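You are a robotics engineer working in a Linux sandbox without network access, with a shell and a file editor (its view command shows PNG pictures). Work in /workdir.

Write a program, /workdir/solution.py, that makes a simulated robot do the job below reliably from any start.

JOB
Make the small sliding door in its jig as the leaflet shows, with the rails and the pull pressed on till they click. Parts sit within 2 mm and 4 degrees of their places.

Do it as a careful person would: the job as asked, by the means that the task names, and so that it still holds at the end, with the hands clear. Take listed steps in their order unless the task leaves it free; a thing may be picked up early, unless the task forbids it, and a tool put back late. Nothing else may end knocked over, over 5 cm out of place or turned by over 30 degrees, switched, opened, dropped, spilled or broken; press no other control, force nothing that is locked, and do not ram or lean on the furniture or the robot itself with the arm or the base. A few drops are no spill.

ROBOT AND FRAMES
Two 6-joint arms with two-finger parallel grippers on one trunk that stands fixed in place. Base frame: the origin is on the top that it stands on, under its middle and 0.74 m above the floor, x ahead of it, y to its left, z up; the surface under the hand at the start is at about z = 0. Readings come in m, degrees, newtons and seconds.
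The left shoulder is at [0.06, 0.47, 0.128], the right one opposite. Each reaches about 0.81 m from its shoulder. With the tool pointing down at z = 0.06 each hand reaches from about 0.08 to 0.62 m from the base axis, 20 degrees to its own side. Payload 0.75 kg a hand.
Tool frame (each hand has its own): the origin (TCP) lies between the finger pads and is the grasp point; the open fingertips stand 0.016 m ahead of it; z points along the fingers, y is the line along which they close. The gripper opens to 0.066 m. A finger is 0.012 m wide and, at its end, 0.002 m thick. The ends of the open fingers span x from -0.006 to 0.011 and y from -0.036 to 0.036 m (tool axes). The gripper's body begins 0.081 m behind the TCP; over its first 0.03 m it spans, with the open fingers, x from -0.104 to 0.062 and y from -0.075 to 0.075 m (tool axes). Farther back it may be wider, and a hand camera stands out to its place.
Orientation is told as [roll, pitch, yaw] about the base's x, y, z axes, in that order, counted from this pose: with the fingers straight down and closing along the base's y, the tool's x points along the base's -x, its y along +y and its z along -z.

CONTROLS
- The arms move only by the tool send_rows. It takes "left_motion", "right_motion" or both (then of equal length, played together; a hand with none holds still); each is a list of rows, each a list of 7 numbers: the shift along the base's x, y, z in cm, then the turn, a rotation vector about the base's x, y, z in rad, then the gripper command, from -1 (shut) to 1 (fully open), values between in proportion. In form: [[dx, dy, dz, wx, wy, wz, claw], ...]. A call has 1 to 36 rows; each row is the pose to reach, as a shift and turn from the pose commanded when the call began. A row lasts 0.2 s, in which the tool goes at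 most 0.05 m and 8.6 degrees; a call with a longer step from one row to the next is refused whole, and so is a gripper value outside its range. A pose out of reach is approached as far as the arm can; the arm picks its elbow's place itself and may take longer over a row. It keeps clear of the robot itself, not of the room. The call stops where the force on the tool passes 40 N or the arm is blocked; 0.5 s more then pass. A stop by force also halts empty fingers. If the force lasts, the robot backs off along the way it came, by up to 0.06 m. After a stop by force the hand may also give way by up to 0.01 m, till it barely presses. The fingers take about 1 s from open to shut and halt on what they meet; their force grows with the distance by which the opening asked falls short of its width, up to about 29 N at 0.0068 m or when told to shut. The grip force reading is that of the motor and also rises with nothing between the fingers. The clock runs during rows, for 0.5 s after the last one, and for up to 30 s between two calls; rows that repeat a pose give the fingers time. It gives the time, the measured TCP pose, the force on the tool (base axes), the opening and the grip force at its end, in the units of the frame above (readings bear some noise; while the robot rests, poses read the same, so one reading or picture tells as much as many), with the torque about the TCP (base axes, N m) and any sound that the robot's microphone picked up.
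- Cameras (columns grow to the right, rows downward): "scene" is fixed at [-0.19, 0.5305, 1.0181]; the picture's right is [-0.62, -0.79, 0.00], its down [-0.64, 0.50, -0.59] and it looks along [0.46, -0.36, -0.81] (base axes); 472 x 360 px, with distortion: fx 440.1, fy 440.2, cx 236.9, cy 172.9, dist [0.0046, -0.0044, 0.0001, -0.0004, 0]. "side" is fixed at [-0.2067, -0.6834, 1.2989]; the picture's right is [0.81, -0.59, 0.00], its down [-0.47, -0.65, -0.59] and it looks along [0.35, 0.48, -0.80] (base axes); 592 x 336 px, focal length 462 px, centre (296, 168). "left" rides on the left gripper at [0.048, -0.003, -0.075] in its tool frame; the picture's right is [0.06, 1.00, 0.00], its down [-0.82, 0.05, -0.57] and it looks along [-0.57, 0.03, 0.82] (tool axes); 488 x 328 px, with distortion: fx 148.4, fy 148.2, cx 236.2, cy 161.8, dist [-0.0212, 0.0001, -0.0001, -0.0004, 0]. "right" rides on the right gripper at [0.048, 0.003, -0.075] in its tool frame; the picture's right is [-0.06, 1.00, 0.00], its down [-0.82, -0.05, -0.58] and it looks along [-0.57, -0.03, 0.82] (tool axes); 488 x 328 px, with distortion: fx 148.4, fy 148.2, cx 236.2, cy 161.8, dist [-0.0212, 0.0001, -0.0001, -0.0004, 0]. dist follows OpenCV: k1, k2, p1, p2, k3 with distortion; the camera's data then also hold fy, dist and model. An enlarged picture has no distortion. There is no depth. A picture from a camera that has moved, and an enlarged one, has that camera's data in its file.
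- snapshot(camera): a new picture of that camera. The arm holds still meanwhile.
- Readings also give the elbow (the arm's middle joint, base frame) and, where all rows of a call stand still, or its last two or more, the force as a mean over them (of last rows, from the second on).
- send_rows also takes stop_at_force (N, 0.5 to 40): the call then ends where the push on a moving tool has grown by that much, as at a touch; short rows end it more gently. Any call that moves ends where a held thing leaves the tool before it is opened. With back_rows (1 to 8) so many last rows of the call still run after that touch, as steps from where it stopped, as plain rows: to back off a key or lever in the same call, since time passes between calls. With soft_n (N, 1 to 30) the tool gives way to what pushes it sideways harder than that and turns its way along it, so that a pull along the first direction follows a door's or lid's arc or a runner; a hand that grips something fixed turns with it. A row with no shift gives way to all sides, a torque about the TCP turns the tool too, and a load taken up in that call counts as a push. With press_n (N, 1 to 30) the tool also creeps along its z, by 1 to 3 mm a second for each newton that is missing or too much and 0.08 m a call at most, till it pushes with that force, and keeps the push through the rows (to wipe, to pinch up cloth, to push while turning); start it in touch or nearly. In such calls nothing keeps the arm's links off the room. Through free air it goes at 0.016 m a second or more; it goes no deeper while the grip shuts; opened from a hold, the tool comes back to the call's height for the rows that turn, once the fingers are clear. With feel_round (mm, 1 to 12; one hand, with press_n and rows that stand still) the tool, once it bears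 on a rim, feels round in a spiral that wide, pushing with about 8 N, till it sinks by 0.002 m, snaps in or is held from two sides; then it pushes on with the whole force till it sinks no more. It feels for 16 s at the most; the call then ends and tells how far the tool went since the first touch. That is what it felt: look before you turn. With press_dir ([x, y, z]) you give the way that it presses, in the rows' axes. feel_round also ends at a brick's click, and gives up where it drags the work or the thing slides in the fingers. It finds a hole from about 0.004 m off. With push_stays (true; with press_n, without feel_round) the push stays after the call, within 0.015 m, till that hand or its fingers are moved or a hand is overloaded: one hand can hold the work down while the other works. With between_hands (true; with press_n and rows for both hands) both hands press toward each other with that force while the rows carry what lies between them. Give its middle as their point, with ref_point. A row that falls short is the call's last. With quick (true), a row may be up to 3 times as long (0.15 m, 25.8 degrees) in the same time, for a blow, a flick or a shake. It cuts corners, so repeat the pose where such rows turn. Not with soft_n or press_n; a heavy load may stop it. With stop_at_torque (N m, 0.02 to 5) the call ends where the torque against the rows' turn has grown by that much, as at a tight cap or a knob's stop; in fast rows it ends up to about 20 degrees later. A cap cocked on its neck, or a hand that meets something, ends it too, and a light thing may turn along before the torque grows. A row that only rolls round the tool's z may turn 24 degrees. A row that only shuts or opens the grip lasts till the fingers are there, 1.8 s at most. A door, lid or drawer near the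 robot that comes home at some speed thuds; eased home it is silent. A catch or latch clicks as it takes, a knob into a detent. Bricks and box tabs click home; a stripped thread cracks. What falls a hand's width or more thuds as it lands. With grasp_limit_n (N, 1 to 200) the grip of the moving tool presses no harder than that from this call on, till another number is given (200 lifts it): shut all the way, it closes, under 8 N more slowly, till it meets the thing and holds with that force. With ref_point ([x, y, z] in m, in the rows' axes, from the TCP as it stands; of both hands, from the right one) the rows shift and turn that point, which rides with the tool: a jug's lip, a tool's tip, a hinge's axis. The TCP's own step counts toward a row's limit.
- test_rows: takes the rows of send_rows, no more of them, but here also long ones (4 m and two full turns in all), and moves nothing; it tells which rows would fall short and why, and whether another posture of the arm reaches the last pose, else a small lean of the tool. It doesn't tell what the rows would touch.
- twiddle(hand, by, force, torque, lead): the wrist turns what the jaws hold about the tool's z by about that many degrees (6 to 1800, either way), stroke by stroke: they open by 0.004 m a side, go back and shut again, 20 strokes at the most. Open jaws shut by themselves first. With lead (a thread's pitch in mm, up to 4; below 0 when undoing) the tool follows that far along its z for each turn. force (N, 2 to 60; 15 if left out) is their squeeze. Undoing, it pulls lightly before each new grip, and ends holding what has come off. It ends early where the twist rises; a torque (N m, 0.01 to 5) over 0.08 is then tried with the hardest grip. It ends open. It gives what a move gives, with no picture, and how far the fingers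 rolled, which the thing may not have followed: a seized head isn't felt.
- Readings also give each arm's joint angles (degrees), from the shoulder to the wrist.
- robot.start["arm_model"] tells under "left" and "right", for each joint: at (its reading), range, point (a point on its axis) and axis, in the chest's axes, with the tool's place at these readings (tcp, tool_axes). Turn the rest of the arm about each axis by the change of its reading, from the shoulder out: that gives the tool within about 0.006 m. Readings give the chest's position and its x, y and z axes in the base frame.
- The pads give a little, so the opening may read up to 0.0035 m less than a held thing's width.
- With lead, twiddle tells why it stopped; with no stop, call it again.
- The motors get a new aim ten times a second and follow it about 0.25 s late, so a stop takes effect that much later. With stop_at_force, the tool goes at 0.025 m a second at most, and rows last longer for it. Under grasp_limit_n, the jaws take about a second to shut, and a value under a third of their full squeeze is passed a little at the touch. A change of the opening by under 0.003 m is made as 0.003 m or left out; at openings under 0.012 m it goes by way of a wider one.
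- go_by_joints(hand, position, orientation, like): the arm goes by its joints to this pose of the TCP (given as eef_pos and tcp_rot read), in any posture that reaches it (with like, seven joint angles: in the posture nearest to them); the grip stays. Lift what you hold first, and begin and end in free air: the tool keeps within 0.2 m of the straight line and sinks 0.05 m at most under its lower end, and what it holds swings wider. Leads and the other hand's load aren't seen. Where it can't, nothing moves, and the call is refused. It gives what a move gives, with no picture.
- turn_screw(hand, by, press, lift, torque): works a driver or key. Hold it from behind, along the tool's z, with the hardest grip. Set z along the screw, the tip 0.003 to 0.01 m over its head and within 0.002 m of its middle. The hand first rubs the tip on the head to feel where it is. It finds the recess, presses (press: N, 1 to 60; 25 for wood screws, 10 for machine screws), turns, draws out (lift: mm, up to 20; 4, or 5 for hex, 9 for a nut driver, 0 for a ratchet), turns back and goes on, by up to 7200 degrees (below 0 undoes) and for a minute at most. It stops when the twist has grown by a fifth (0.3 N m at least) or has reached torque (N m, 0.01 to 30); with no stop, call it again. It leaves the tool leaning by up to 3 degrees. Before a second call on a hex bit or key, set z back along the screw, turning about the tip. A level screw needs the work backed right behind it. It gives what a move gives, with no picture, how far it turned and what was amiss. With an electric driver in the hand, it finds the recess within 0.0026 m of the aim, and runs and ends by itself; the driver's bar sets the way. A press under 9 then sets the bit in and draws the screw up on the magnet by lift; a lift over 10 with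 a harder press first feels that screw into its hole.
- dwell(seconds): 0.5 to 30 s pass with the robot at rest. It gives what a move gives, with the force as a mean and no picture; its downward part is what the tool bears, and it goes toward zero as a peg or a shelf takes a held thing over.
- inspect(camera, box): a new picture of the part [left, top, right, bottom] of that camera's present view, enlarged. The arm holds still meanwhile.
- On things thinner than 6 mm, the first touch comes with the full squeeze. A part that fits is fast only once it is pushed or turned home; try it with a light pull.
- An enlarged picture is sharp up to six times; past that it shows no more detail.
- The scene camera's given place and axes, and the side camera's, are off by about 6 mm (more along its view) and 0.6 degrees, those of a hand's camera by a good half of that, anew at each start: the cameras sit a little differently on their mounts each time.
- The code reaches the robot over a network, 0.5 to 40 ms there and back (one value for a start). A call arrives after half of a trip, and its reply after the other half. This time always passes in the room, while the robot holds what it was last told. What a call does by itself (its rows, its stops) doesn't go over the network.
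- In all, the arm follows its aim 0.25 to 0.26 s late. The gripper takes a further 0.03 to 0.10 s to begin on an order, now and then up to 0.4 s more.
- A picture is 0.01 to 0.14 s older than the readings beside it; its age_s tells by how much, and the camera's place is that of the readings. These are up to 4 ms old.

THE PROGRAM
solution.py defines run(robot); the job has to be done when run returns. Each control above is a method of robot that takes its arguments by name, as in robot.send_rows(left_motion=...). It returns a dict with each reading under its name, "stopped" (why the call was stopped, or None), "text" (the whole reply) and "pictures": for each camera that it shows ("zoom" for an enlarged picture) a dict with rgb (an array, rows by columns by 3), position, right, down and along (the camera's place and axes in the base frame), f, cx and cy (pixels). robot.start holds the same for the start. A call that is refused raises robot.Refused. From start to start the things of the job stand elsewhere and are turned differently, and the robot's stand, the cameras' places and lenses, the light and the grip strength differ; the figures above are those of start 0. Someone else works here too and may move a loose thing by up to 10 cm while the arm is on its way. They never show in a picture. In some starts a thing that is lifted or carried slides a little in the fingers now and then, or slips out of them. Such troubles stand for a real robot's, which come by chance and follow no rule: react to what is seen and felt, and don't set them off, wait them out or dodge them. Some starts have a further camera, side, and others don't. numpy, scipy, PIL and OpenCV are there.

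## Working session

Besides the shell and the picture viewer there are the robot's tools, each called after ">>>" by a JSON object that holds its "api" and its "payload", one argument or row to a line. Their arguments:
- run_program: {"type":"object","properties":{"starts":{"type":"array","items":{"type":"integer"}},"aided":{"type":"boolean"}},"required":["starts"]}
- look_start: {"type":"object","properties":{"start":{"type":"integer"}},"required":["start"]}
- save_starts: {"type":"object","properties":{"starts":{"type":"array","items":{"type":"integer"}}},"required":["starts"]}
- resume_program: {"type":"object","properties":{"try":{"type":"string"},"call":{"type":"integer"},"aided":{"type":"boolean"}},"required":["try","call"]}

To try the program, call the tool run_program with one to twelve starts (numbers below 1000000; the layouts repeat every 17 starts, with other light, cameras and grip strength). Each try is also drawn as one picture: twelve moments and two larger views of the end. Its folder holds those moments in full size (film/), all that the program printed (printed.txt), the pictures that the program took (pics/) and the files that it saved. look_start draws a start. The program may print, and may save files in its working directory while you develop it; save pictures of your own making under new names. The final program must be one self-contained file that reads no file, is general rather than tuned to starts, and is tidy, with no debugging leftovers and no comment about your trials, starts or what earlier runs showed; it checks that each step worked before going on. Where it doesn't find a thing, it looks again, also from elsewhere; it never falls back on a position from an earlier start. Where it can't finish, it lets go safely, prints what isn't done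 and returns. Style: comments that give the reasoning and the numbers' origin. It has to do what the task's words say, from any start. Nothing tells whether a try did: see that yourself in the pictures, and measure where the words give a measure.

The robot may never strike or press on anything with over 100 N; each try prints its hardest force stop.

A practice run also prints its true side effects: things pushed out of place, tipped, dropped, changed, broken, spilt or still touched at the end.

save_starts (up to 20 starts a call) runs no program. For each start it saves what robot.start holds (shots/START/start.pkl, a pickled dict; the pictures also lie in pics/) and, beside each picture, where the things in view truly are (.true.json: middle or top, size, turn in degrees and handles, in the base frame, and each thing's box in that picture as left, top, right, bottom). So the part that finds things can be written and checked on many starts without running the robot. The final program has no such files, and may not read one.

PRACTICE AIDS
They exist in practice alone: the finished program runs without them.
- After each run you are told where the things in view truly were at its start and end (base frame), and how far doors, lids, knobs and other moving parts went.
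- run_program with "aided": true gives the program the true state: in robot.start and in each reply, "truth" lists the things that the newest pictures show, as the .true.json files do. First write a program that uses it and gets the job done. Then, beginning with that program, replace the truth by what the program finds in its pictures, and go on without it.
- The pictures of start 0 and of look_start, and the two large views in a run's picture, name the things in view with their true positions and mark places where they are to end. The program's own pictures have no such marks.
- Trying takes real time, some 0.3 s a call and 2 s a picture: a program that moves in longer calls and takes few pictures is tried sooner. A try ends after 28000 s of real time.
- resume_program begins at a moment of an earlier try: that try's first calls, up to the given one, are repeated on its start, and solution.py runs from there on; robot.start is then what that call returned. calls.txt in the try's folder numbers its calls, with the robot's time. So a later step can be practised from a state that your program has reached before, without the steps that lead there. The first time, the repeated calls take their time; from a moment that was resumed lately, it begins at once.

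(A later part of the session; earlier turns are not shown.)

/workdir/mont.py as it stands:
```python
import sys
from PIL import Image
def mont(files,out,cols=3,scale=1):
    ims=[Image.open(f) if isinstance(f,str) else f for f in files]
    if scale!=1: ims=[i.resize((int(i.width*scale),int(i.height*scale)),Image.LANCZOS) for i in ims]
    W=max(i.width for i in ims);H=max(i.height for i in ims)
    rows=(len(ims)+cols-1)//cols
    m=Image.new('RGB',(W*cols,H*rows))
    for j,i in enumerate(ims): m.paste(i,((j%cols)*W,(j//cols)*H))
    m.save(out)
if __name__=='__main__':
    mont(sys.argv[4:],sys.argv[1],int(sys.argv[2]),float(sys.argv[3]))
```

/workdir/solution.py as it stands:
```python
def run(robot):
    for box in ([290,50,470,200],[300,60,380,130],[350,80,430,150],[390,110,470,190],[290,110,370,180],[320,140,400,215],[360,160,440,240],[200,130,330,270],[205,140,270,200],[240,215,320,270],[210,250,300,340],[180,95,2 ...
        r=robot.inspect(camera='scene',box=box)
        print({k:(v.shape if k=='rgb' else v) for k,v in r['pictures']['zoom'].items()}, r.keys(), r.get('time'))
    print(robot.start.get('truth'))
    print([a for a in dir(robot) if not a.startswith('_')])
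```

View /tmp/m0.png

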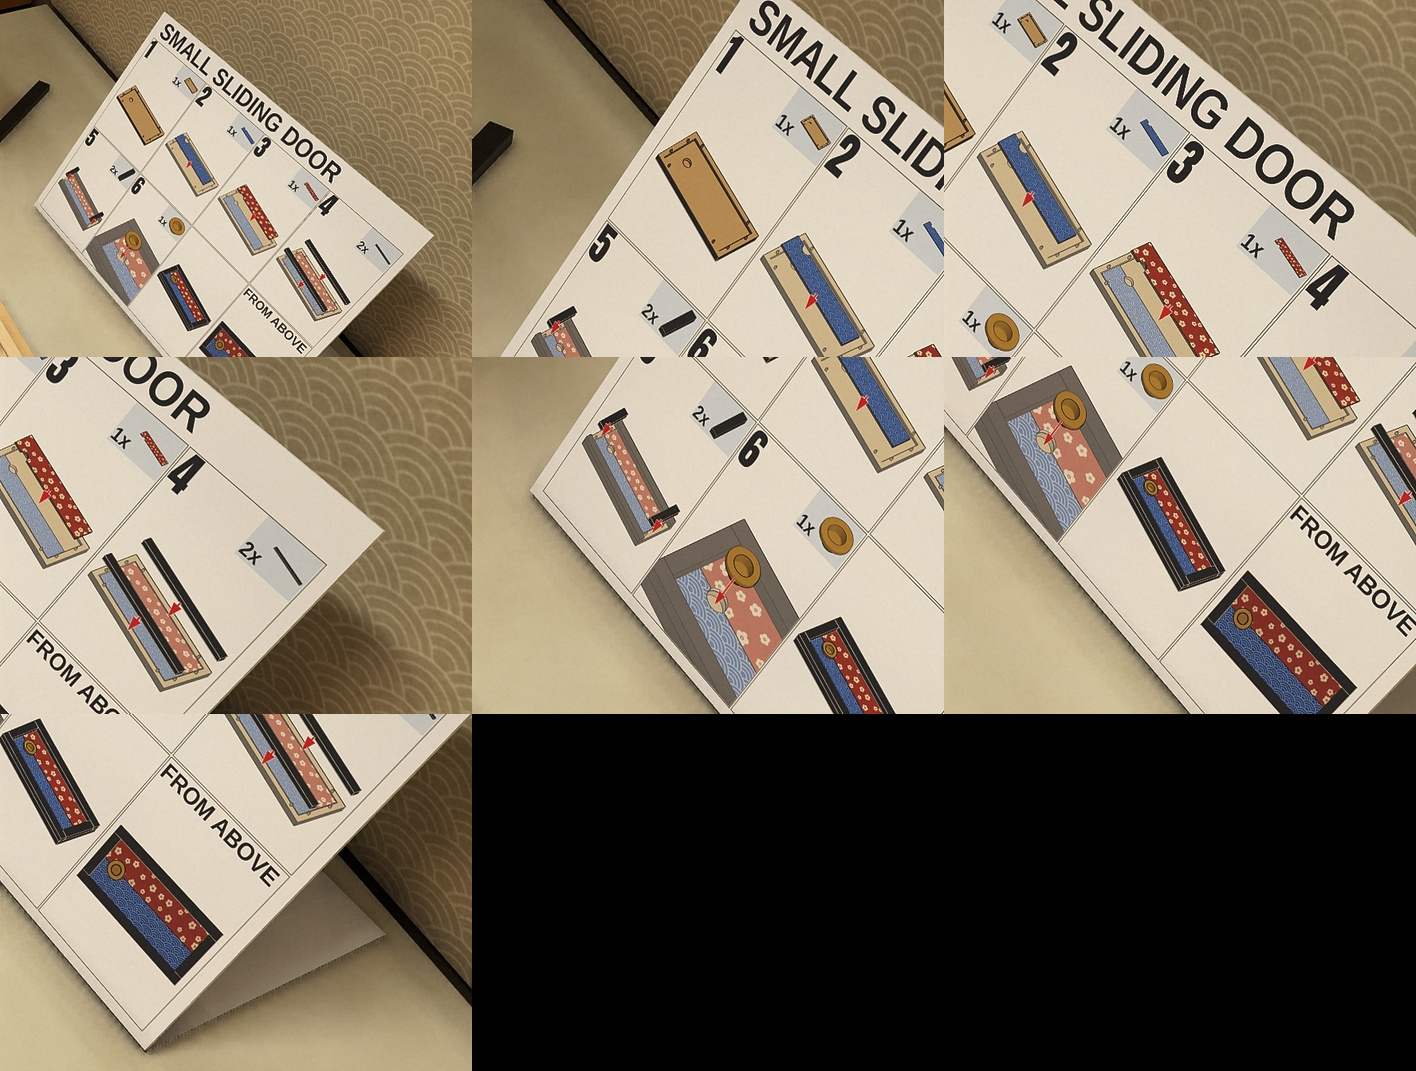

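View /tmp/m1.png

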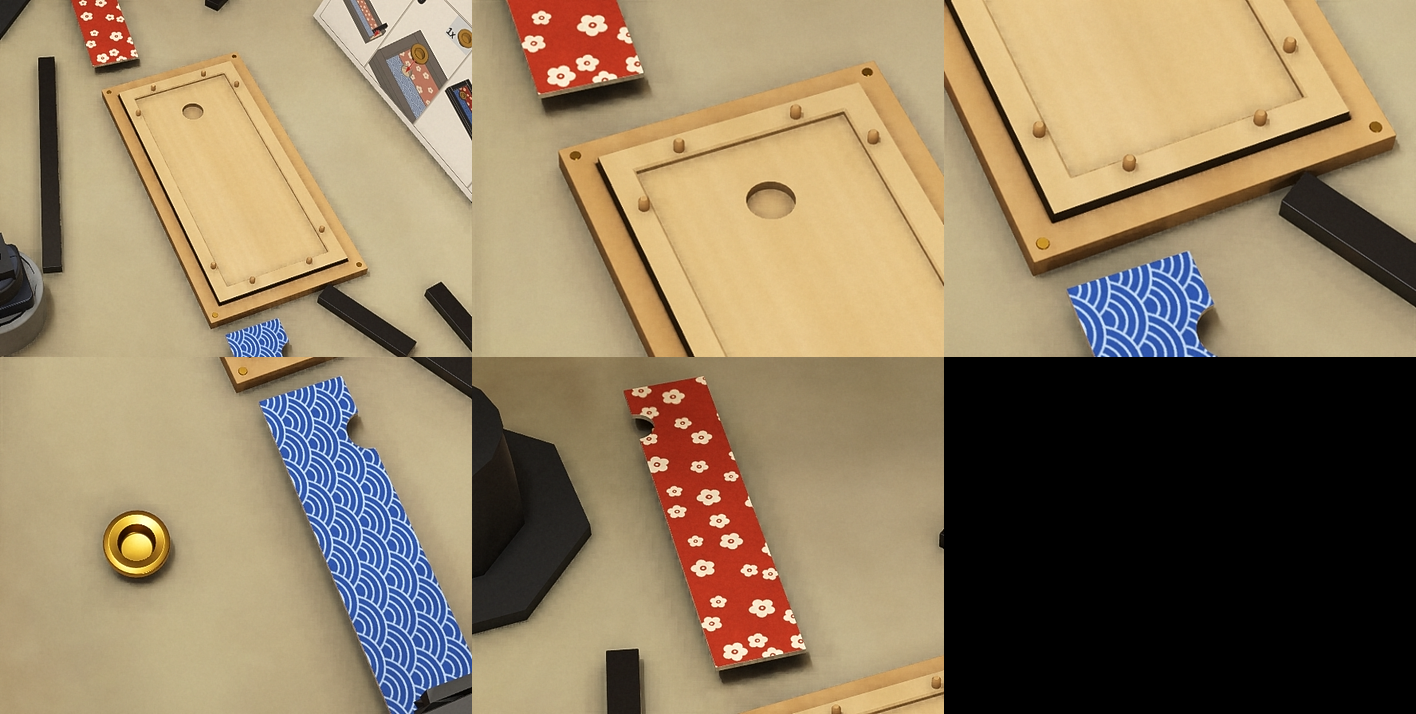

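```bash
cd /workdir && mkdir -p dev && cat > dev/base.py <<'E'
import numpy as np, pickle, time
from scipy.spatial.transform import Rotation as Rot
R0=np.diag([-1.,1,-1])
np.set_printoptions(precision=4,suppress=True,linewidth=200)
def rpy(r,p,y): return Rot.from_euler('xyz',[r,p,y],degrees=True).as_matrix()@R0
class Rig:
    def __init__(s,robot):
        s.r=robot; s.last=dict(robot.start); s.claw={h:(1. if robot.start[h+'_width']>0.06 else -1.) for h in('left','right')}
    def pose(s,h): return np.array(s.last[h+'_eef_pos']),rpy(*s.last[h+'_tcp_rot'])
    def rows(s,h,rows,**k):
        r=s.r.send_rows(**{h+'_motion':[[float(x) for x in q] for q in rows]},**k); s.last.update(r); return r
    def shift(s,h,d,w=(0,0,0),step=0.03,hold=0,**k):
        d=np.array(d,float);w=np.array(w,float)
        n=int(max(1,np.ceil(np.linalg.norm(d)/step),np.ceil(np.linalg.norm(w)/0.13)))
        rows=[[*(d*100*(i+1)/n),*(w*(i+1)/n),s.claw[h]] for i in range(n)]
        rows+=[rows[-1]]*hold
        return s.rows(h,rows,**k)
    def goto(s,h,p,R,n=1,**k):
        for i in range(n):
            p0,Ra=s.pose(h)
            r=s.shift(h,np.array(p)-p0,Rot.from_matrix(R@Ra.T).as_rotvec(),**k)
            p0,Ra=s.pose(h)
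            print(h,'goto',np.array(p),'err',(p0-p)*1000,np.degrees(Rot.from_matrix(Ra@R.T).as_rotvec()).round(2),'F',r[h+'_wrist_force'],r['stopped'],'t',r['time'])
        return r
    def grip(s,h,c,**k):
        s.claw[h]=c
        return s.rows(h,[[0,0,0,0,0,0,c]]*2,**k)
E
cat dev/base.py > solution.py; cat >> solution.py <<'E'
def run(robot):
    g=Rig(robot)
    h='right'
    r=g.goto(h,[0.30,-0.2,0.2],rpy(0,0,0),1)
    print(r['text'],r.keys())
    print(robot.test_rows(right_motion=[[0,0,0,0,0,0,1],[80,0,0,0,0,0,1]])['text'])
    g.goto(h,[0.30,-0.0,0.12],rpy(0,0,0),5)
    robot.snapshot(camera='right')
    robot.snapshot(camera='scene')
    for ax in range(3):
        for sgn in (1,-1,1):
            out=[]
            for i in range(8):
                d=np.zeros(3);d[ax]=sgn*0.001
                r=g.shift(h,d)
                out.append(r['right_eef_pos'])
                print(ax,sgn,r['right_eef_pos'],r['right_tcp_rot'],r['right_wrist_force'],r['right_joint angles'])
    g.goto(h,[0.28,-0.0,0.10],rpy(0,0,90),3)
    r=robot.snapshot(camera='right');print(r['text'],r.keys())
    robot.inspect(camera='right',box=[0,0,488,328])
    robot.inspect(camera='right',box=[122,0,366,164])
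    robot.snapshot(camera='scene')
E
```

```text
(no output)
```

>>> {"api": "run_program", "payload": {
  "starts": [7]
}}

```text
start 7: the program ran to its end; ended at 66 s after 88 calls; force stops 0; side effects: none; picture: runs/003_start7/film.png
truly, at the start (base frame, m): red blossom strip middle [0.235, 0.401, 0.018], turned -95.0 degrees; blue wave strip middle [0.222, -0.251, 0.018], turned -92.0 degrees; long black rail middle [0.107, 0.168, 0.006], turned 74.0 degrees; short black rail middle [0.339, -0.147, 0.006], turned -151.0 degrees; long black rail middle [0.499, 0.413, 0.006], turned -146.0 degrees; short black rail middle [0.429, -0.189, 0.006], turned 9.0 degrees; brass pull middle [0.096, -0.171, 0.007], turned 68.0 degrees
truly, at the end (base frame, m): red blossom strip middle [0.235, 0.401, 0.018], turned -95.0 degrees; blue wave strip middle [0.222, -0.251, 0.018], turned -92.0 degrees; long black rail middle [0.107, 0.168, 0.006], turned 74.0 degrees; short black rail middle [0.339, -0.147, 0.006], turned -151.0 degrees; long black rail middle [0.499, 0.413, 0.006], turned -146.0 degrees; short black rail middle [0.429, -0.189, 0.006], turned 9.0 degrees; brass pull middle [0.096, -0.171, 0.007], turned 68.0 degrees; sliding door core middle [0.281, 0.07, 0.015], turned -90.0 degrees; door leaflet middle [0.604, 0.065, 0.133], turned -85.0 degrees
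, -2.8] [62.3, 40.0, 0.0, 49.5, 0.3, 90.5, 62.4]
2 1 [0.3099, 0.0075, 0.1238] [0.2, 0.2, -0.2] [-4.2, -8.2, -1.3] [62.3, 40.1, 0.0, 49.1, 0.3, 90.8, 62.4]
2 1 [0.3102, 0.0079, 0.125] [0.2, 0.2, -0.2] [-2.3, -3.7, -0.9] [62.3, 40.2, 0.0, 48.7, 0.3, 91.0, 62.5]
2 1 [0.3102, 0.0079, 0.125] [0.2, 0.2, -0.2] [-2.2, -5.0, -1.0] [62.3, 40.2, 0.0, 48.6, 0.3, 91.1, 62.5]
2 1 [0.3099, 0.0074, 0.125] [0.1, 0.3, -0.2] [-3.6, -7.1, -1.8] [62.3, 40.2, 0.0, 48.6, 0.3, 91.3, 62.5]
2 -1 [0.31, 0.0075, 0.1252] [0.1, 0.3, -0.2] [-3.6, -8.1, -1.8] [62.3, 40.2, 0.0, 48.6, 0.3, 91.3, 62.5]
2 -1 [0.3103, 0.0082, 0.125] [0.3, 0.2, -0.2] [1.6, 1.7, 1.9] [62.3, 40.2, 0.0, 48.6, 0.3, 91.0, 62.5]
2 -1 [0.3102, 0.0082, 0.1247] [0.3, 0.2, -0.2] [2.4, 1.5, 2.1] [62.3, 40.2, 0.0, 48.6, 0.3, 91.0, 62.5]
2 -1 [0.31, 0.0082, 0.1224] [0.2, 0.2, -0.2] [2.0, 2.9, 1.7] [62.3, 40.2, 0.0, 49.1, 0.3, 90.7, 62.5]
2 -1 [0.3095, 0.0077, 0.1196] [0.0, 0.3, -0.2] [1.2, 3.8, 2.5] [62.3, 40.2, 0.0, 49.6, 0.3, 90.3, 62.5]
2 -1 [0.3095, 0.0077, 0.1195] [0.0, 0.3, -0.2] [0.4, 1.3, -0.1] [62.3, 40.2, 0.0, 49.6, 0.3, 90.3, 62.5]
2 -1 [0.3099, 0.0077, 0.1189] [0.1, 0.2, -0.2] [1.9, 3.8, 1.3] [62.3, 40.2, 0.0, 49.8, 0.3, 90.0, 62.5]
2 -1 [0.31, 0.0081, 0.1178] [0.2, 0.2, -0.2] [1.3, 2.9, 2.3] [62.3, 40.2, 0.0, 50.0, 0.3, 89.7, 62.5]
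2 1 [0.3099, 0.0079, 0.1175] [0.2, 0.2, -0.2] [2.0, 3.0, 0.6] [62.3, 40.2, 0.0, 50.0, 0.3, 89.7, 62.5]
2 1 [0.3099, 0.0079, 0.1174] [0.1, 0.2, -0.2] [1.4, 3.0, 1.3] [62.3, 40.2, 0.0, 50.0, 0.3, 89.7, 62.5]
2 1 [0.3095, 0.0075, 0.1173] [0.0, 0.3, -0.2] [-3.0, -6.4, -1.7] [62.3, 40.3, 0.0, 50.0, 0.3, 89.9, 62.5]
2 1 [0.3095, 0.0076, 0.1203] [0.0, 0.3, -0.2] [-3.6, -7.4, -2.0] [62.3, 40.3, 0.0, 49.4, 0.3, 90.5, 62.5]
2 1 [0.3095, 0.0076, 0.1204] [0.0, 0.3, -0.2] [-1.4, -2.1, -0.4] [62.3, 40.3, 0.0, 49.4, 0.3, 90.5, 62.5]
2 1 [0.3093, 0.0073, 0.1204] [-0.1, 0.4, -0.2] [-3.2, -4.0, -2.2] [62.3, 40.3, 0.0, 49.4, 0.3, 90.6, 62.5]
2 1 [0.3093, 0.0072, 0.1225] [-0.1, 0.3, -0.2] [-2.5, -6.3, -1.4] [62.3, 40.3, 0.0, 49.0, 0.3, 91.0, 62.5]
2 1 [0.3097, 0.0076, 0.125] [0.0, 0.3, -0.2] [-3.6, -6.8, -2.2] [62.3, 40.3, 0.0, 48.5, 0.3, 91.4, 62.5]
right goto [ 0.28 -0.    0.1 ] err [  1.   0. -10.] [-1.7   2.2  -0.13] F [5.0, 9.2, 0.3] None t 64.0
right goto [ 0.28 -0.    0.1 ] err [-0.3  0.   0.3] [-0.   0.2  0.4] F [3.8, 8.4, 0.3] None t 64.9
right goto [ 0.28 -0.    0.1 ] err [ 0.6  0.3 -0.1] [ 0.2 -0.3 -0.2] F [3.2, 6.6, 0.9] None t 65.6
taken dict_keys(['stopped', 'text', 'taken', 'pictures'])
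```

```bash
cd /workdir && d=$(ls -d runs/* | tail -1); head -60 $d/printed.txt; ls $d/pics; head -8 $d/calls.txt
```

```text
right goto [ 0.3 -0.2  0.2] err [-0.7 -2.2  0.2] [-0.5 -0.2  0.3] F [-2.5, -3.6, -1.7] None t 2.6
time: 2.6
left_eef_pos: [0.3744, 0.4149, 0.2841]
left_tcp_rot: [0.2, 0.6, 0.0]
left_wrist_force: [0.4, -0.5, 0.4]
left_moment: [0.03, 0.06, 0.02]
left_width: 0.0659
left_finger_force: 0.1
left_joint angles: [9.9, -6.3, 0.0, 86.5, -0.1, 100.5, 9.8]
left_elbow: [0.0862, 0.465, 0.4331]
right_eef_pos: [0.2993, -0.2022, 0.2002]
right_tcp_rot: [-0.5, -0.2, 0.3]
right_wrist_force: [-2.5, -3.6, -1.7]
right_moment: [0.08, 0.02, 0.0]
right_width: 0.0659
right_finger_force: 0.0
right_joint angles: [48.5, 0.3, 0.0, 95.0, -0.4, 85.0, 48.2]
right_elbow: [0.1011, -0.424, 0.428]
right joints allow a turn about the tool's z of: [120.0, -220.0]
chest position: [0.0003, 0.0002, 0.1279]
chest axes: [[1.0, 0.0, 0.0], [0.0, 1.0, 0.0], [0.0, 0.0, 1.0]] dict_keys(['stopped', 'text', 'time', 'left_eef_pos', 'left_tcp_rot', 'left_wrist_force', 'left_moment', 'left_width', 'left_finger_force', 'left_joint angles', 'left_elbow', 'right_eef_pos', 'right_tcp_rot', 'right_wrist_force', 'right_moment', 'right_width', 'right_finger_force', 'right_joint angles', 'right_elbow', "right joints allow a turn about the tool's z of", 'chest position', 'chest axes', 'pictures'])
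right hand would fall short: row 2 (row 2: the arm is stretched; short by 0.57 m and 0.0 degrees; no clear posture reaches the last pose from here)
right goto [ 0.3  -0.    0.12] err [-0.1 -2.  -3.2] [-0.5 -0.2 -0. ] F [-3.6, -6.8, -2.0] None t 4.7
right goto [ 0.3  -0.    0.12] err [-0.7  0.5 -0.6] [ 0.   0.1 -0.2] F [-3.6, -6.5, -0.8] None t 5.5
right goto [ 0.3  -0.    0.12] err [0.5 0.9 0.8] [-0.1 -0.2 -0.2] F [-3.9, -7.4, -2.0] None t 6.2
right goto [ 0.3  -0.    0.12] err [0.6 1.  1.3] [-0.1 -0.2  0.2] F [-1.4, -2.2, -0.1] None t 6.9
right goto [ 0.3  -0.    0.12] err [ 0.5  1.3 -2.5] [0.2 0.2 0.1] F [-1.0, -0.7, -0.9] None t 7.7
0 1 [0.3003, 0.0009, 0.1175] [0.1, 0.3, 0.0] [-4.0, -4.8, -0.5] [62.9, 37.3, 0.0, 55.3, 0.3, 87.5, 62.8]
0 1 [0.3012, 0.0009, 0.1188] [0.2, 0.2, -0.1] [-3.1, -6.6, -1.5] [62.8, 37.3, 0.0, 55.0, 0.3, 87.7, 62.8]
0 1 [0.302, 0.0012, 0.1201] [0.3, 0.2, -0.1] [-4.7, -6.5, -2.2] [62.7, 37.3, 0.0, 54.7, 0.3, 87.8, 62.8]
0 1 [0.3029, 0.0011, 0.1193] [0.2, 0.2, -0.2] [-4.1, -8.5, -1.6] [62.6, 37.5, 0.0, 54.5, 0.3, 87.9, 62.7]
0 1 [0.3039, 0.0008, 0.1191] [0.2, 0.2, -0.2] [-2.2, -4.3, -1.2] [62.5, 37.5, 0.0, 54.5, 0.3, 87.9, 62.7]
0 1 [0.3048, 0.0013, 0.1197] [0.3, 0.2, -0.2] [-4.6, -7.4, -1.5] [62.4, 37.7, 0.0, 54.1, 0.3, 88.1, 62.6]
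0 1 [0.305, 0.0013, 0.1198] [0.2, 0.2, -0.2] [-3.9, -7.9, -1.5] [62.4, 37.8, 0.0, 54.0, 0.3, 88.1, 62.6]
0 1 [0.3067, 0.0009, 0.1188] [0.2, 0.2, -0.2] [-3.8, -7.7, -2.5] [62.2, 38.0, 0.0, 53.8, 0.3, 88.1, 62.4]
0 -1 [0.3068, 0.0009, 0.1187] [0.2, 0.2, -0.2] [-2.6, -3.6, -1.2] [62.2, 38.0, 0.0, 53.8, 0.3, 88.1, 62.4]
0 -1 [0.3068, 0.0009, 0.1187] [0.2, 0.2, -0.2] [-1.3, -1.0, 1.0] [62.2, 38.0, 0.0, 53.8, 0.3, 88.1, 62.4]
0 -1 [0.3068, 0.0009, 0.1186] [0.2, 0.2, -0.2] [-1.5, -0.4, 0.9] [62.2, 38.0, 0.0, 53.8, 0.3, 88.1, 62.4]
0 -1 [0.3062, 0.0008, 0.1174] [0.1, 0.3, -0.3] [2.8, 2.5, 1.4] [62.3, 38.0, 0.0, 54.1, 0.3, 88.0, 62.5]
0 -1 [0.3061, 0.0008, 0.1173] [0.1, 0.3, -0.3] [1.8, 2.6, 1.8] [62.3, 38.0, 0.0, 54.1, 0.3, 88.0, 62.5]
0 -1 [0.3037, 0.0021, 0.1171] [0.1, 0.3, -0.2] [1.4, 3.2, 1.9] [62.6, 38.0, 0.0, 54.1, 0.3, 88.0, 62.7]
0 -1 [0.3034, 0.0015, 0.1163] [0.0, 0.3, -0.3] [1.9, 5.4, 1.5] [62.6, 38.0, 0.0, 54.3, 0.3, 87.9, 62.8]
0 -1 [0.303, 0.0011, 0.1149] [-0.2, 0.4, -0.3] [4.4, 4.7, 1.9] [62.6, 38.0, 0.0, 54.6, 0.3, 87.8, 62.8]
0 1 [0.3029, 0.0011, 0.1148] [-0.2, 0.4, -0.3] [3.0, 4.4, 2.1] [62.6, 38.0, 0.0, 54.6, 0.3, 87.8, 62.8]
0 1 [0.3025, 0.0004, 0.1136] [-0.3, 0.4, -0.3] [1.3, 4.6, 0.8] [62.6, 38.0, 0.0, 54.8, 0.3, 87.6, 62.8]
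0 1 [0.3025, 0.0004, 0.1136] [-0.3, 0.4, -0.3] [1.0, 2.1, 0.5] [62.6, 38.0, 0.0, 54.9, 0.3, 87.6, 62.8]
0 1 [0.3025, 0.0005, 0.1137] [-0.2, 0.4, -0.2] [-3.2, -3.9, -2.0] [62.6, 38.0, 0.0, 54.8, 0.3, 87.6, 62.8]
0 1 [0.3036, 0.0007, 0.1145] [-0.2, 0.4, -0.2] [-2.6, -5.4, -2.4] [62.5, 38.0, 0.0, 54.7, 0.3, 87.7, 62.7]
0 1 [0.3044, 0.0008, 0.1154] [-0.1, 0.3, -0.2] [-3.3, -5.5, -1.9] [62.5, 38.0, 0.0, 54.5, 0.3, 87.8, 62.6]
0 1 [0.3051, 0.001, 0.1162] [0.1, 0.3, -0.2] [-3.5, -5.6, -1.4] [62.4, 38.0, 0.0, 54.3, 0.3, 87.8, 62.5]
0 1 [0.306, 0.001, 0.1175] [0.2, 0.2, -0.2] [-4.3, -7.1, -2.4] [62.3, 38.0, 0.0, 54.0, 0.3, 88.0, 62.5]
1 1 [0.3067, 0.0015, 0.1184] [0.2, 0.2, -0.2] [-4.2, -7.9, -1.4] [62.3, 38.0, 0.0, 53.7, 0.3, 88.1, 62.4]
1 1 [0.3068, 0.0017, 0.1183] [0.2, 0.2, -0.2] [-4.1, -6.9, -1.8] [62.3, 38.1, 0.0, 53.6, 0.3, 88.2, 62.4]
1 1 [0.3074, 0.0026, 0.1194] [0.2, 0.2, -0.2] [-3.3, -7.9, -1.6] [62.3, 38.5, 0.0, 52.8, 0.3, 88.7, 62.4]
1 1 [0.308, 0.004, 0.1193] [0.2, 0.2, -0.2] [-3.7, -8.3, -1.8] [62.3, 38.9, 0.0, 52.1, 0.3, 88.9, 62.4]
1 1 [0.3082, 0.0044, 0.1191] [0.2, 0.2, -0.2] [-4.1, -7.4, -1.8] [62.3, 39.0, 0.0, 51.9, 0.3, 89.0, 62.4]
1 1 [0.3089, 0.0055, 0.1188] [0.2, 0.2, -0.2] [-3.5, -7.0, -2.1] [62.3, 39.4, 0.0, 51.3, 0.3, 89.2, 62.4]
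1 1 [0.3091, 0.0059, 0.119] [0.3, 0.2, -0.2] [-3.7, -7.5, -2.1] [62.3, 39.5, 0.0, 51.1, 0.3, 89.3, 62.4]
1 1 [0.3098, 0.0071, 0.1192] [0.2, 0.2, -0.2] [-4.2, -8.3, -1.9] [62.3, 39.9, 0.0, 50.3, 0.3, 89.7, 62.4]
1 -1 [0.3099, 0.0072, 0.1192] [0.2, 0.2, -0.2] [-2.2, -2.3, 0.2] [62.3, 39.9, 0.0, 50.3, 0.3, 89.7, 62.4]
000_left.json
000_left.png
000_right.json
000_right.png
000_scene.json
000_scene.png
000_side.json
000_side.png
009_right.json
009_right.png
010_scene.json
010_scene.png
097_right.json
097_right.png
098_zoom.json
098_zoom.png
099_zoom.json
099_zoom.png
100_scene.json
100_scene.png
1 2.6 s send_rows
2 2.6 s test_rows
3 4.7 s send_rows
4 5.5 s send_rows
5 6.2 s send_rows
6 6.9 s send_rows
7 7.7 s send_rows
8 7.7 s snapshot
```

```bash
cd /workdir/runs/003_start7/pics && python3 /workdir/mont.py /tmp/m0.png 3 1 009_right.png 010_scene.png 097_right.png 098_zoom.png 099_zoom.png 100_scene.png; cat 097_right.json; echo; cat 098_zoom.json; echo; cat 099_zoom.json
```

```text
{"position": [0.2767, -0.0469, 0.1737], "right": [-0.9978, 0.0655, -0.0046], "down": [0.0507, 0.8139, 0.5788], "along": [0.0417, 0.5773, -0.8155], "f": 148.4, "cx": 236.2, "cy": 161.8, "fy": 148.2, "dist": [-0.0212, 0.0001, -0.0001, -0.0004, 0], "model": "radial", "age_s": 0.084}
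{"position": [0.2766, -0.0469, 0.1737], "right": [-0.9979, 0.0654, -0.0047], "down": [0.0506, 0.8139, 0.5788], "along": [0.0417, 0.5773, -0.8155], "f": 132.0, "cx": 233.9, "cy": 161.2, "age_s": 0.09}
{"position": [0.2766, -0.0469, 0.1737], "right": [-0.9979, 0.0654, -0.0047], "down": [0.0506, 0.8139, 0.5788], "along": [0.0417, 0.5773, -0.8155], "f": 282.6, "cx": 227.4, "cy": 323.0, "age_s": 0.097}
```

View /tmp/m0.png

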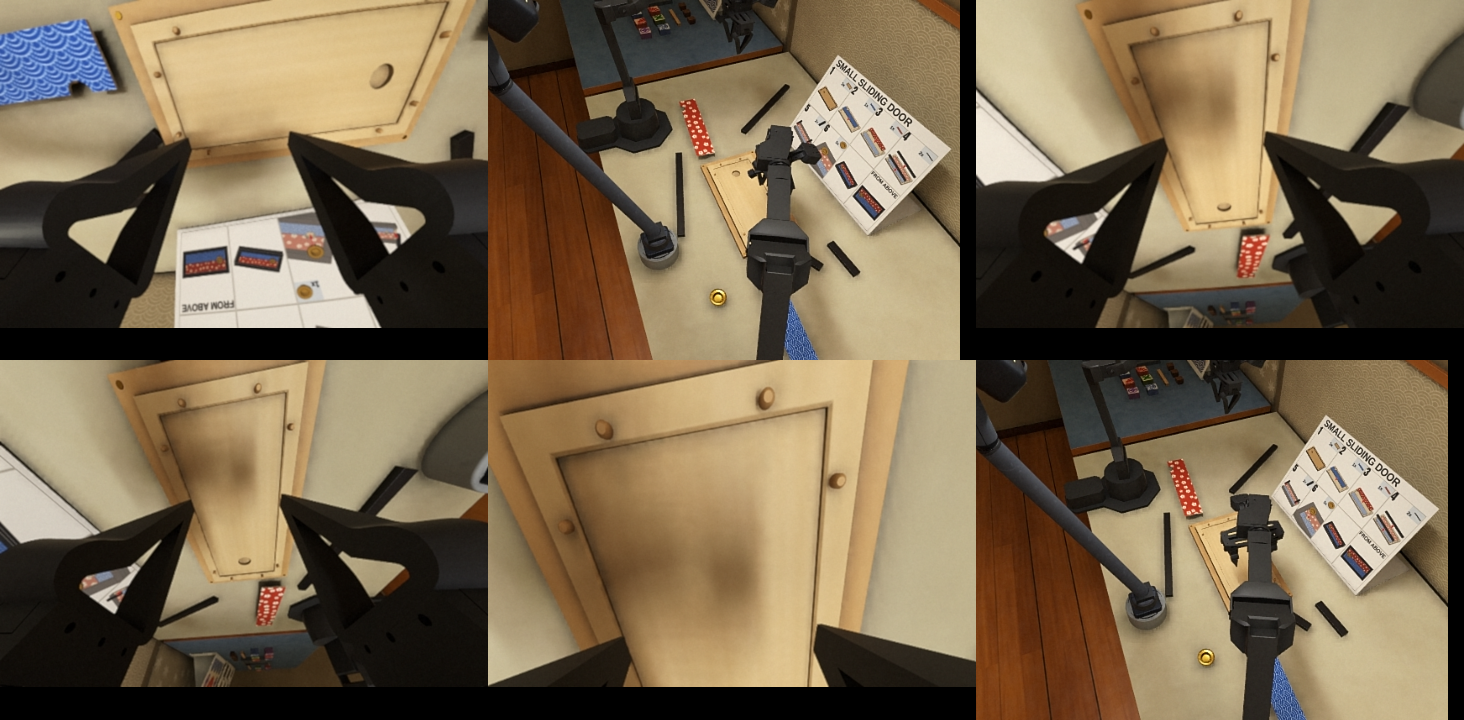

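```bash
cd /workdir && cat >> dev/base.py <<'E'
def proj(p,X):
    d=np.atleast_2d(X)-p['position']; z=d@p['along']
    return np.stack([p['cx']+p['f']*(d@p['right'])/z,p['cy']+p['f']*(d@p['down'])/z],1)
def zoom(robot,cam,p,X,w):
    H,W=p['rgb'].shape[:2]; h=w*H/W
    u,v=proj(p,X)[0]; u=np.clip(u,w/2,W-w/2); v=np.clip(v,h/2,H-h/2)
    return robot.inspect(camera=cam,box=[int(u-w/2),int(v-h/2),int(u+w/2),int(v+h/2)])['pictures']['zoom']
E
cat dev/base.py > solution.py; cat >> solution.py <<'E'
def pick(g,h,x,y,yaw,z=0.02):
    g.goto(h,[x,y,0.12],rpy(0,0,yaw),2)
    g.r.snapshot(camera=h)
    g.goto(h,[x,y,0.05],rpy(0,0,yaw),2)
    r=g.shift(h,[0,0,-0.05],stop_at_force=6);print('touch',r[h+'_eef_pos'],r['stopped'],r[h+'_wrist_force'])
    r=g.shift(h,[0,0,0.003]);print('up',r[h+'_eef_pos'],r['stopped'],r[h+'_wrist_force'])
    r=g.grip(h,-1);print('grip',r[h+'_width'],r[h+'_finger_force'],r['stopped'],r['time'])
    g.r.snapshot(camera=h)
    p=g.pose(h)[0]
    g.goto(h,[x,y,0.15],rpy(0,0,yaw),1)
    g.r.snapshot(camera=h)
    return p
def put(g,h,p,yaw):
    g.goto(h,[p[0],p[1],0.2],rpy(0,0,yaw),1)
    g.goto(h,p+[0,0,0.002],rpy(0,0,yaw),1)
    g.grip(h,1)
    g.goto(h,[p[0],p[1],0.15],rpy(0,0,yaw),1)
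def face(g):
    g.goto('right',[0.3,-0.25,0.25],rpy(0,0,0))
    g.goto('left',[0.3,0.25,0.25],rpy(0,0,0))
    g.goto('right',[0.3,-0.04,0.25],rpy(80,0,0),2)
    g.goto('left',[0.25,0.04,0.25],rpy(-80,0,0),2)
def back(g):
    g.goto('right',[0.3,-0.25,0.25],rpy(0,0,0))
    g.goto('left',[0.3,0.25,0.25],rpy(0,0,0))
def run(robot):
    g=Rig(robot)
    p=pick(g,'right',0.429,-0.189,99)
    face(g)
    s=robot.snapshot(camera='left')['pictures']['left']
    X,R=g.pose('right')
    zoom(robot,'left',s,X,160)
    zoom(robot,'left',s,X+R[:,0]*0.03,80)
    back(g)
    put(g,'right',p,99)
    p=pick(g,'left',0.499,0.413,34)
    g.goto('right',[0.3,-0.25,0.25],rpy(0,0,0))
    g.goto('left',[0.3,0.25,0.25],rpy(0,0,0))
    g.goto('right',[0.25,-0.04,0.25],rpy(80,0,0),2)
    g.goto('left',[0.28,0.04,0.25],rpy(-80,0,0),2)
    s=robot.snapshot(camera='right')['pictures']['right']
    X,R=g.pose('left')
    zoom(robot,'right',s,X+R[:,0]*0.11,100)
    back(g)
    put(g,'left',p,34)
    p=pick(g,'right',0.096,-0.171,90)
    face(g)
    s=robot.snapshot(camera='left')['pictures']['left']
    X,R=g.pose('right')
    zoom(robot,'left',s,X,80)
    zoom(robot,'scene',robot.start['pictures']['scene'],X,60)
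    zoom(robot,'side',robot.start['pictures']['side'],X,60)
    robot.inspect(camera='right',box=[170,90,300,180])
E
```

```text
(no output)
```

>>> {"api": "run_program", "payload": {
  "starts": [7],
  "aided": true
}}

```text
start 7: the program ran to its end; ended at 101 s after 73 calls; force stops 0; side effects: fs pull is still touched; picture: runs/004_start7/film.png
truly, at the start (base frame, m): red blossom strip middle [0.235, 0.401, 0.018], turned -95.0 degrees; blue wave strip middle [0.222, -0.251, 0.018], turned -92.0 degrees; long black rail middle [0.107, 0.168, 0.006], turned 74.0 degrees; short black rail middle [0.339, -0.147, 0.006], turned -151.0 degrees; long black rail middle [0.499, 0.413, 0.006], turned -146.0 degrees; short black rail middle [0.429, -0.189, 0.006], turned 9.0 degrees; brass pull middle [0.096, -0.171, 0.007], turned 68.0 degrees
truly, at the end (base frame, m): red blossom strip middle [0.235, 0.401, 0.018], turned -95.0 degrees; blue wave strip middle [0.222, -0.251, 0.018], turned -92.0 degrees; long black rail middle [0.107, 0.168, 0.006], turned 74.0 degrees; short black rail middle [0.339, -0.147, 0.006], turned -151.0 degrees; long black rail middle [0.499, 0.414, 0.006], turned -147.0 degrees; short black rail middle [0.428, -0.186, 0.006], turned 4.0 degrees; brass pull middle [0.317, -0.037, 0.247], turned -6.0 degrees; sliding door core middle [0.281, 0.07, 0.015], turned -90.0 degrees; door leaflet middle [0.604, 0.065, 0.133], turned -85.0 degrees
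e t 50.3
right goto [ 0.3  -0.25  0.25] err [4.7 2.  0.5] [-1.8  0.1  0.2] F [3.7, 3.2, 1.1] None t 53.7
left goto [0.3  0.25 0.25] err [4.9 1.  2.8] [-0.3 -0.4 -0.4] F [0.9, -1.1, -3.6] None t 56.2
right goto [ 0.25 -0.04  0.25] err [-1.2  0.9  4.5] [-0.  -0.1 -0.7] F [0.2, 0.4, 1.3] None t 58.9
right goto [ 0.25 -0.04  0.25] err [-2.7  0.4  2. ] [ 0.3  0.6 -0. ] F [-1.2, 0.0, 2.0] None t 59.7
left goto [0.28 0.04 0.25] err [ 2.5 -0.9  7.4] [-0.4  -0.21  1.6 ] F [0.4, -0.6, 1.4] None t 62.5
left goto [0.28 0.04 0.25] err [-2.5 -0.8  1.6] [-0.2  0.2 -0.2] F [-1.1, -1.9, 0.9] None t 63.2
right goto [ 0.3  -0.25  0.25] err [-0.1 -3.8 -1.4] [0.3 0.4 0.4] F [-3.3, -2.7, -2.3] None t 66.0
left goto [0.3  0.25 0.25] err [-3.6 -0.2 -1.1] [-0.5  0.5  0. ] F [-2.9, 2.8, -3.0] None t 68.8
left goto [0.4947 0.4139 0.2   ] err [-0.8 -0.4 -0.4] [ 0.36  0.36 -0.5 ] F [-6.0, -0.3, -3.1] None t 71.1
left goto [0.4947 0.4139 0.0207] err [ 1.7 -1.3  5.5] [ 0.14 -0.39 -0.  ] F [0.4, -0.6, 2.6] None t 72.9
left goto [0.4947 0.4139 0.15  ] err [ -2.8  -0.1 -15.8] [ 0.05  1.72 -0.11] F [0.5, 0.2, -3.0] None t 75.9
right goto [ 0.096 -0.171  0.12 ] err [ 2.5 -0.4  3.3] [ 0.4  0.4 -0.5] F [-0.2, 0.2, 2.7] None t 79.1
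right goto [ 0.096 -0.171  0.12 ] err [ 0.3  0.2 -0.5] [-0.2  0.1  0.4] F [-0.2, -0.2, 1.7] None t 79.8
right goto [ 0.096 -0.171  0.05 ] err [-1.5 -0.3  1.5] [-0.1  0.  -0.1] F [-0.3, 0.7, 1.3] None t 81.0
right goto [ 0.096 -0.171  0.05 ] err [-1.1  0.2 -1.4] [ 0.  -0.1  0.1] F [0.1, 0.4, 2.6] None t 81.7
touch [0.0948, -0.1723, 0.0181] stopped in row 2 (right hand): the force on the tool changed by as much as was asked; the commanded pose now lies on the row's line, as far along as the tool got [-0.9, -1.6, -0.3]
up [0.0945, -0.174, 0.0182] None [0.4, 0.8, -2.3]
grip 0.0363 33.1 None 86.2
right goto [ 0.096 -0.171  0.15 ] err [-0.9  2.2 -4. ] [-0.5 -0.1 -0.1] F [1.0, 1.6, -3.4] None t 87.8
right goto [ 0.3  -0.25  0.25] err [0.6 1.1 5.3] [-0.7  -1.2   0.09] F [-2.2, -2.8, -3.4] None t 91.0
left goto [0.3  0.25 0.25] err [ 0.4 -0.5 -5.5] [ 0.3  0.6 -0.3] F [0.4, -0.2, -2.9] None t 93.5
right goto [ 0.3  -0.04  0.25] err [2.4 1.3 1. ] [-0.2 -0.1 -0.6] F [0.5, 0.1, 0.9] None t 96.2
right goto [ 0.3  -0.04  0.25] err [ 0.6  0.7 -0.5] [ 0.3  0.7 -0.4] F [0.7, 0.5, 1.8] None t 97.0
left goto [0.25 0.04 0.25] err [1.6 0.2 6.8] [-0.1 -0.1  1.3] F [0.5, -0.8, 2.7] None t 99.7
left goto [0.25 0.04 0.25] err [-2.  -0.8  2. ] [-0.5  0.1  0.1] F [-0.6, -0.2, 1.8] None t 100.5
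```

```bash
cd /workdir && d=$(ls -d runs/* | tail -1); grep -v goto $d/printed.txt; ls $d/pics/*.png | grep -v 000_; python3 mont.py /tmp/m0.png 4 0.85 $(ls $d/pics/*.png | grep -v 000_)
```

```text
touch [0.4288, -0.189, 0.0162] stopped in row 2 (right hand): the force on the tool changed by as much as was asked; the commanded pose now lies on the row's line, as far along as the tool got [2.1, 1.1, 2.4]
up [0.4263, -0.1904, 0.0165] None [0.2, 0.6, -0.5]
grip 0.019 32.7 None 10.9
touch [0.4956, 0.4145, 0.0166] stopped in row 2 (left hand): the force on the tool changed by as much as was asked; the commanded pose now lies on the row's line, as far along as the tool got [-2.5, -0.2, -1.2]
up [0.4946, 0.4147, 0.0167] None [-2.6, 0.2, 0.1]
grip 0.019 33.0 None 48.7
touch [0.0948, -0.1723, 0.0181] stopped in row 2 (right hand): the force on the tool changed by as much as was asked; the commanded pose now lies on the row's line, as far along as the tool got [-0.9, -1.6, -0.3]
up [0.0945, -0.174, 0.0182] None [0.4, 0.8, -2.3]
grip 0.0363 33.1 None 86.2
runs/004_start7/pics/003_right.png
runs/004_start7/pics/011_right.png
runs/004_start7/pics/013_right.png
runs/004_start7/pics/022_left.png
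runs/004_start7/pics/023_zoom.png
runs/004_start7/pics/024_zoom.png
runs/004_start7/pics/036_left.png
runs/004_start7/pics/043_left.png
runs/004_start7/pics/045_left.png
runs/004_start7/pics/054_right.png
runs/004_start7/pics/055_zoom.png
runs/004_start7/pics/067_right.png
runs/004_start7/pics/074_right.png
runs/004_start7/pics/076_right.png
runs/004_start7/pics/085_left.png
runs/004_start7/pics/086_zoom.png
runs/004_start7/pics/087_zoom.png
runs/004_start7/pics/088_zoom.png
runs/004_start7/pics/089_zoom.png
```

View /tmp/m0.png

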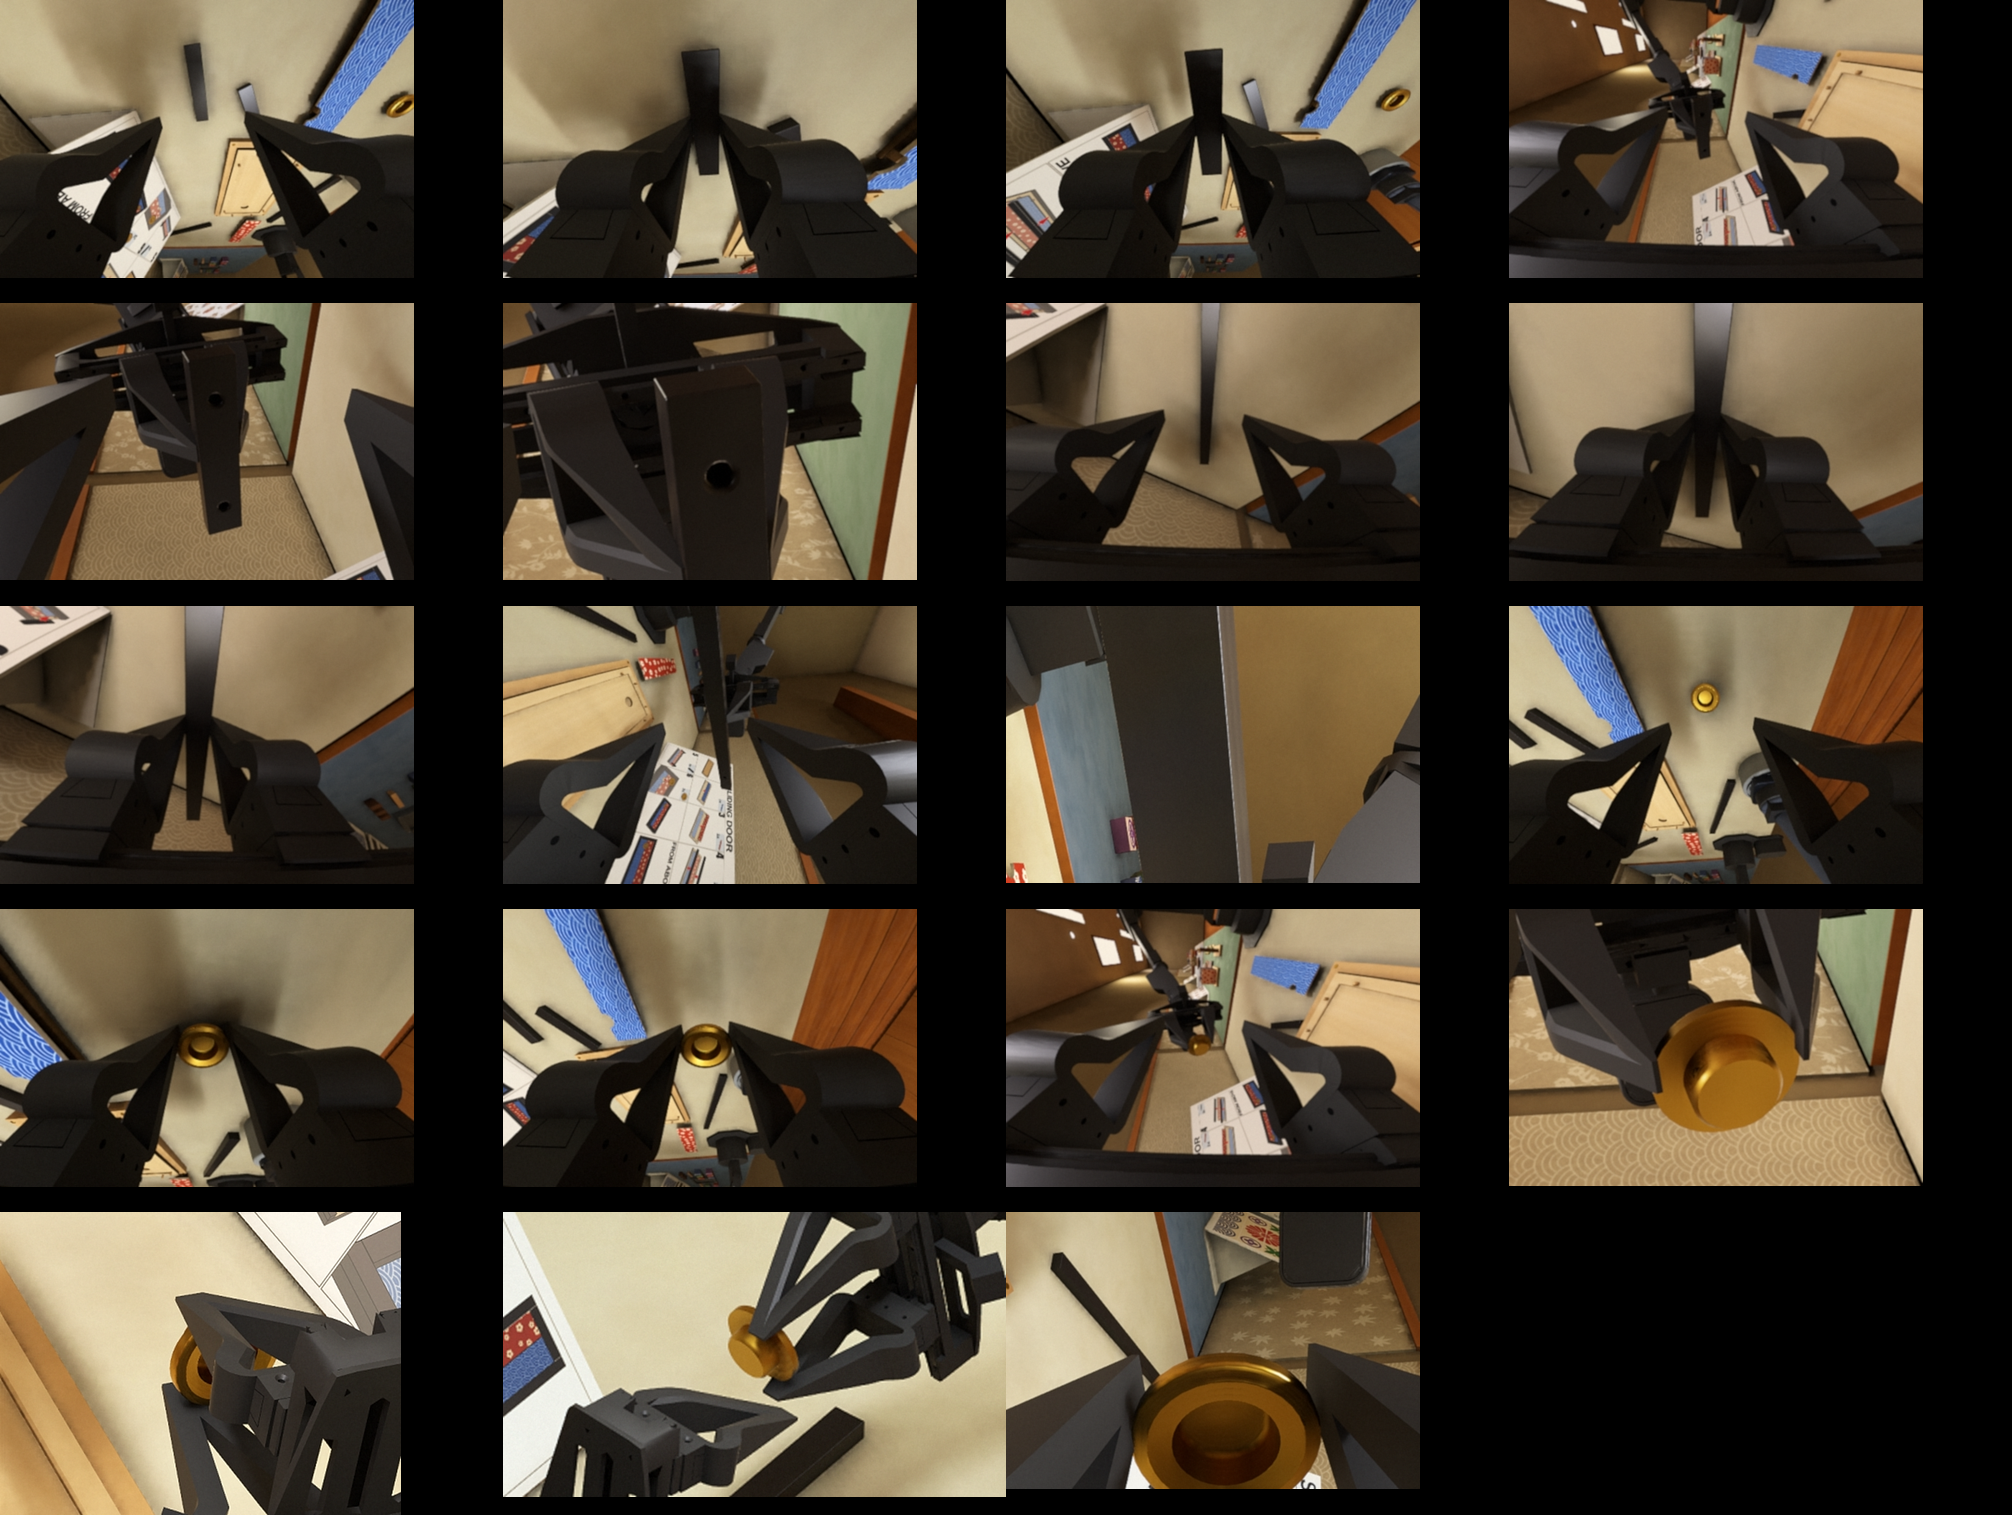

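```bash
cd /workdir/runs/004_start7/pics && python3 -c "
import cv2,numpy as np
o=[]
for f,g in (('023_zoom.png',0.45),('024_zoom.png',0.45),('086_zoom.png',0.7)):
    i=cv2.imread(f).astype(float)/255
    i=(np.clip(i*(2.5 if g<0.5 else 1),0,1)**g*255).astype(np.uint8)
    o.append(cv2.resize(i[:,140:380],None,fx=2.2,fy=2.2,interpolation=cv2.INTER_CUBIC))
cv2.imwrite('/tmp/m0.png',np.hstack(o))
"
```

```text
(no output)
```

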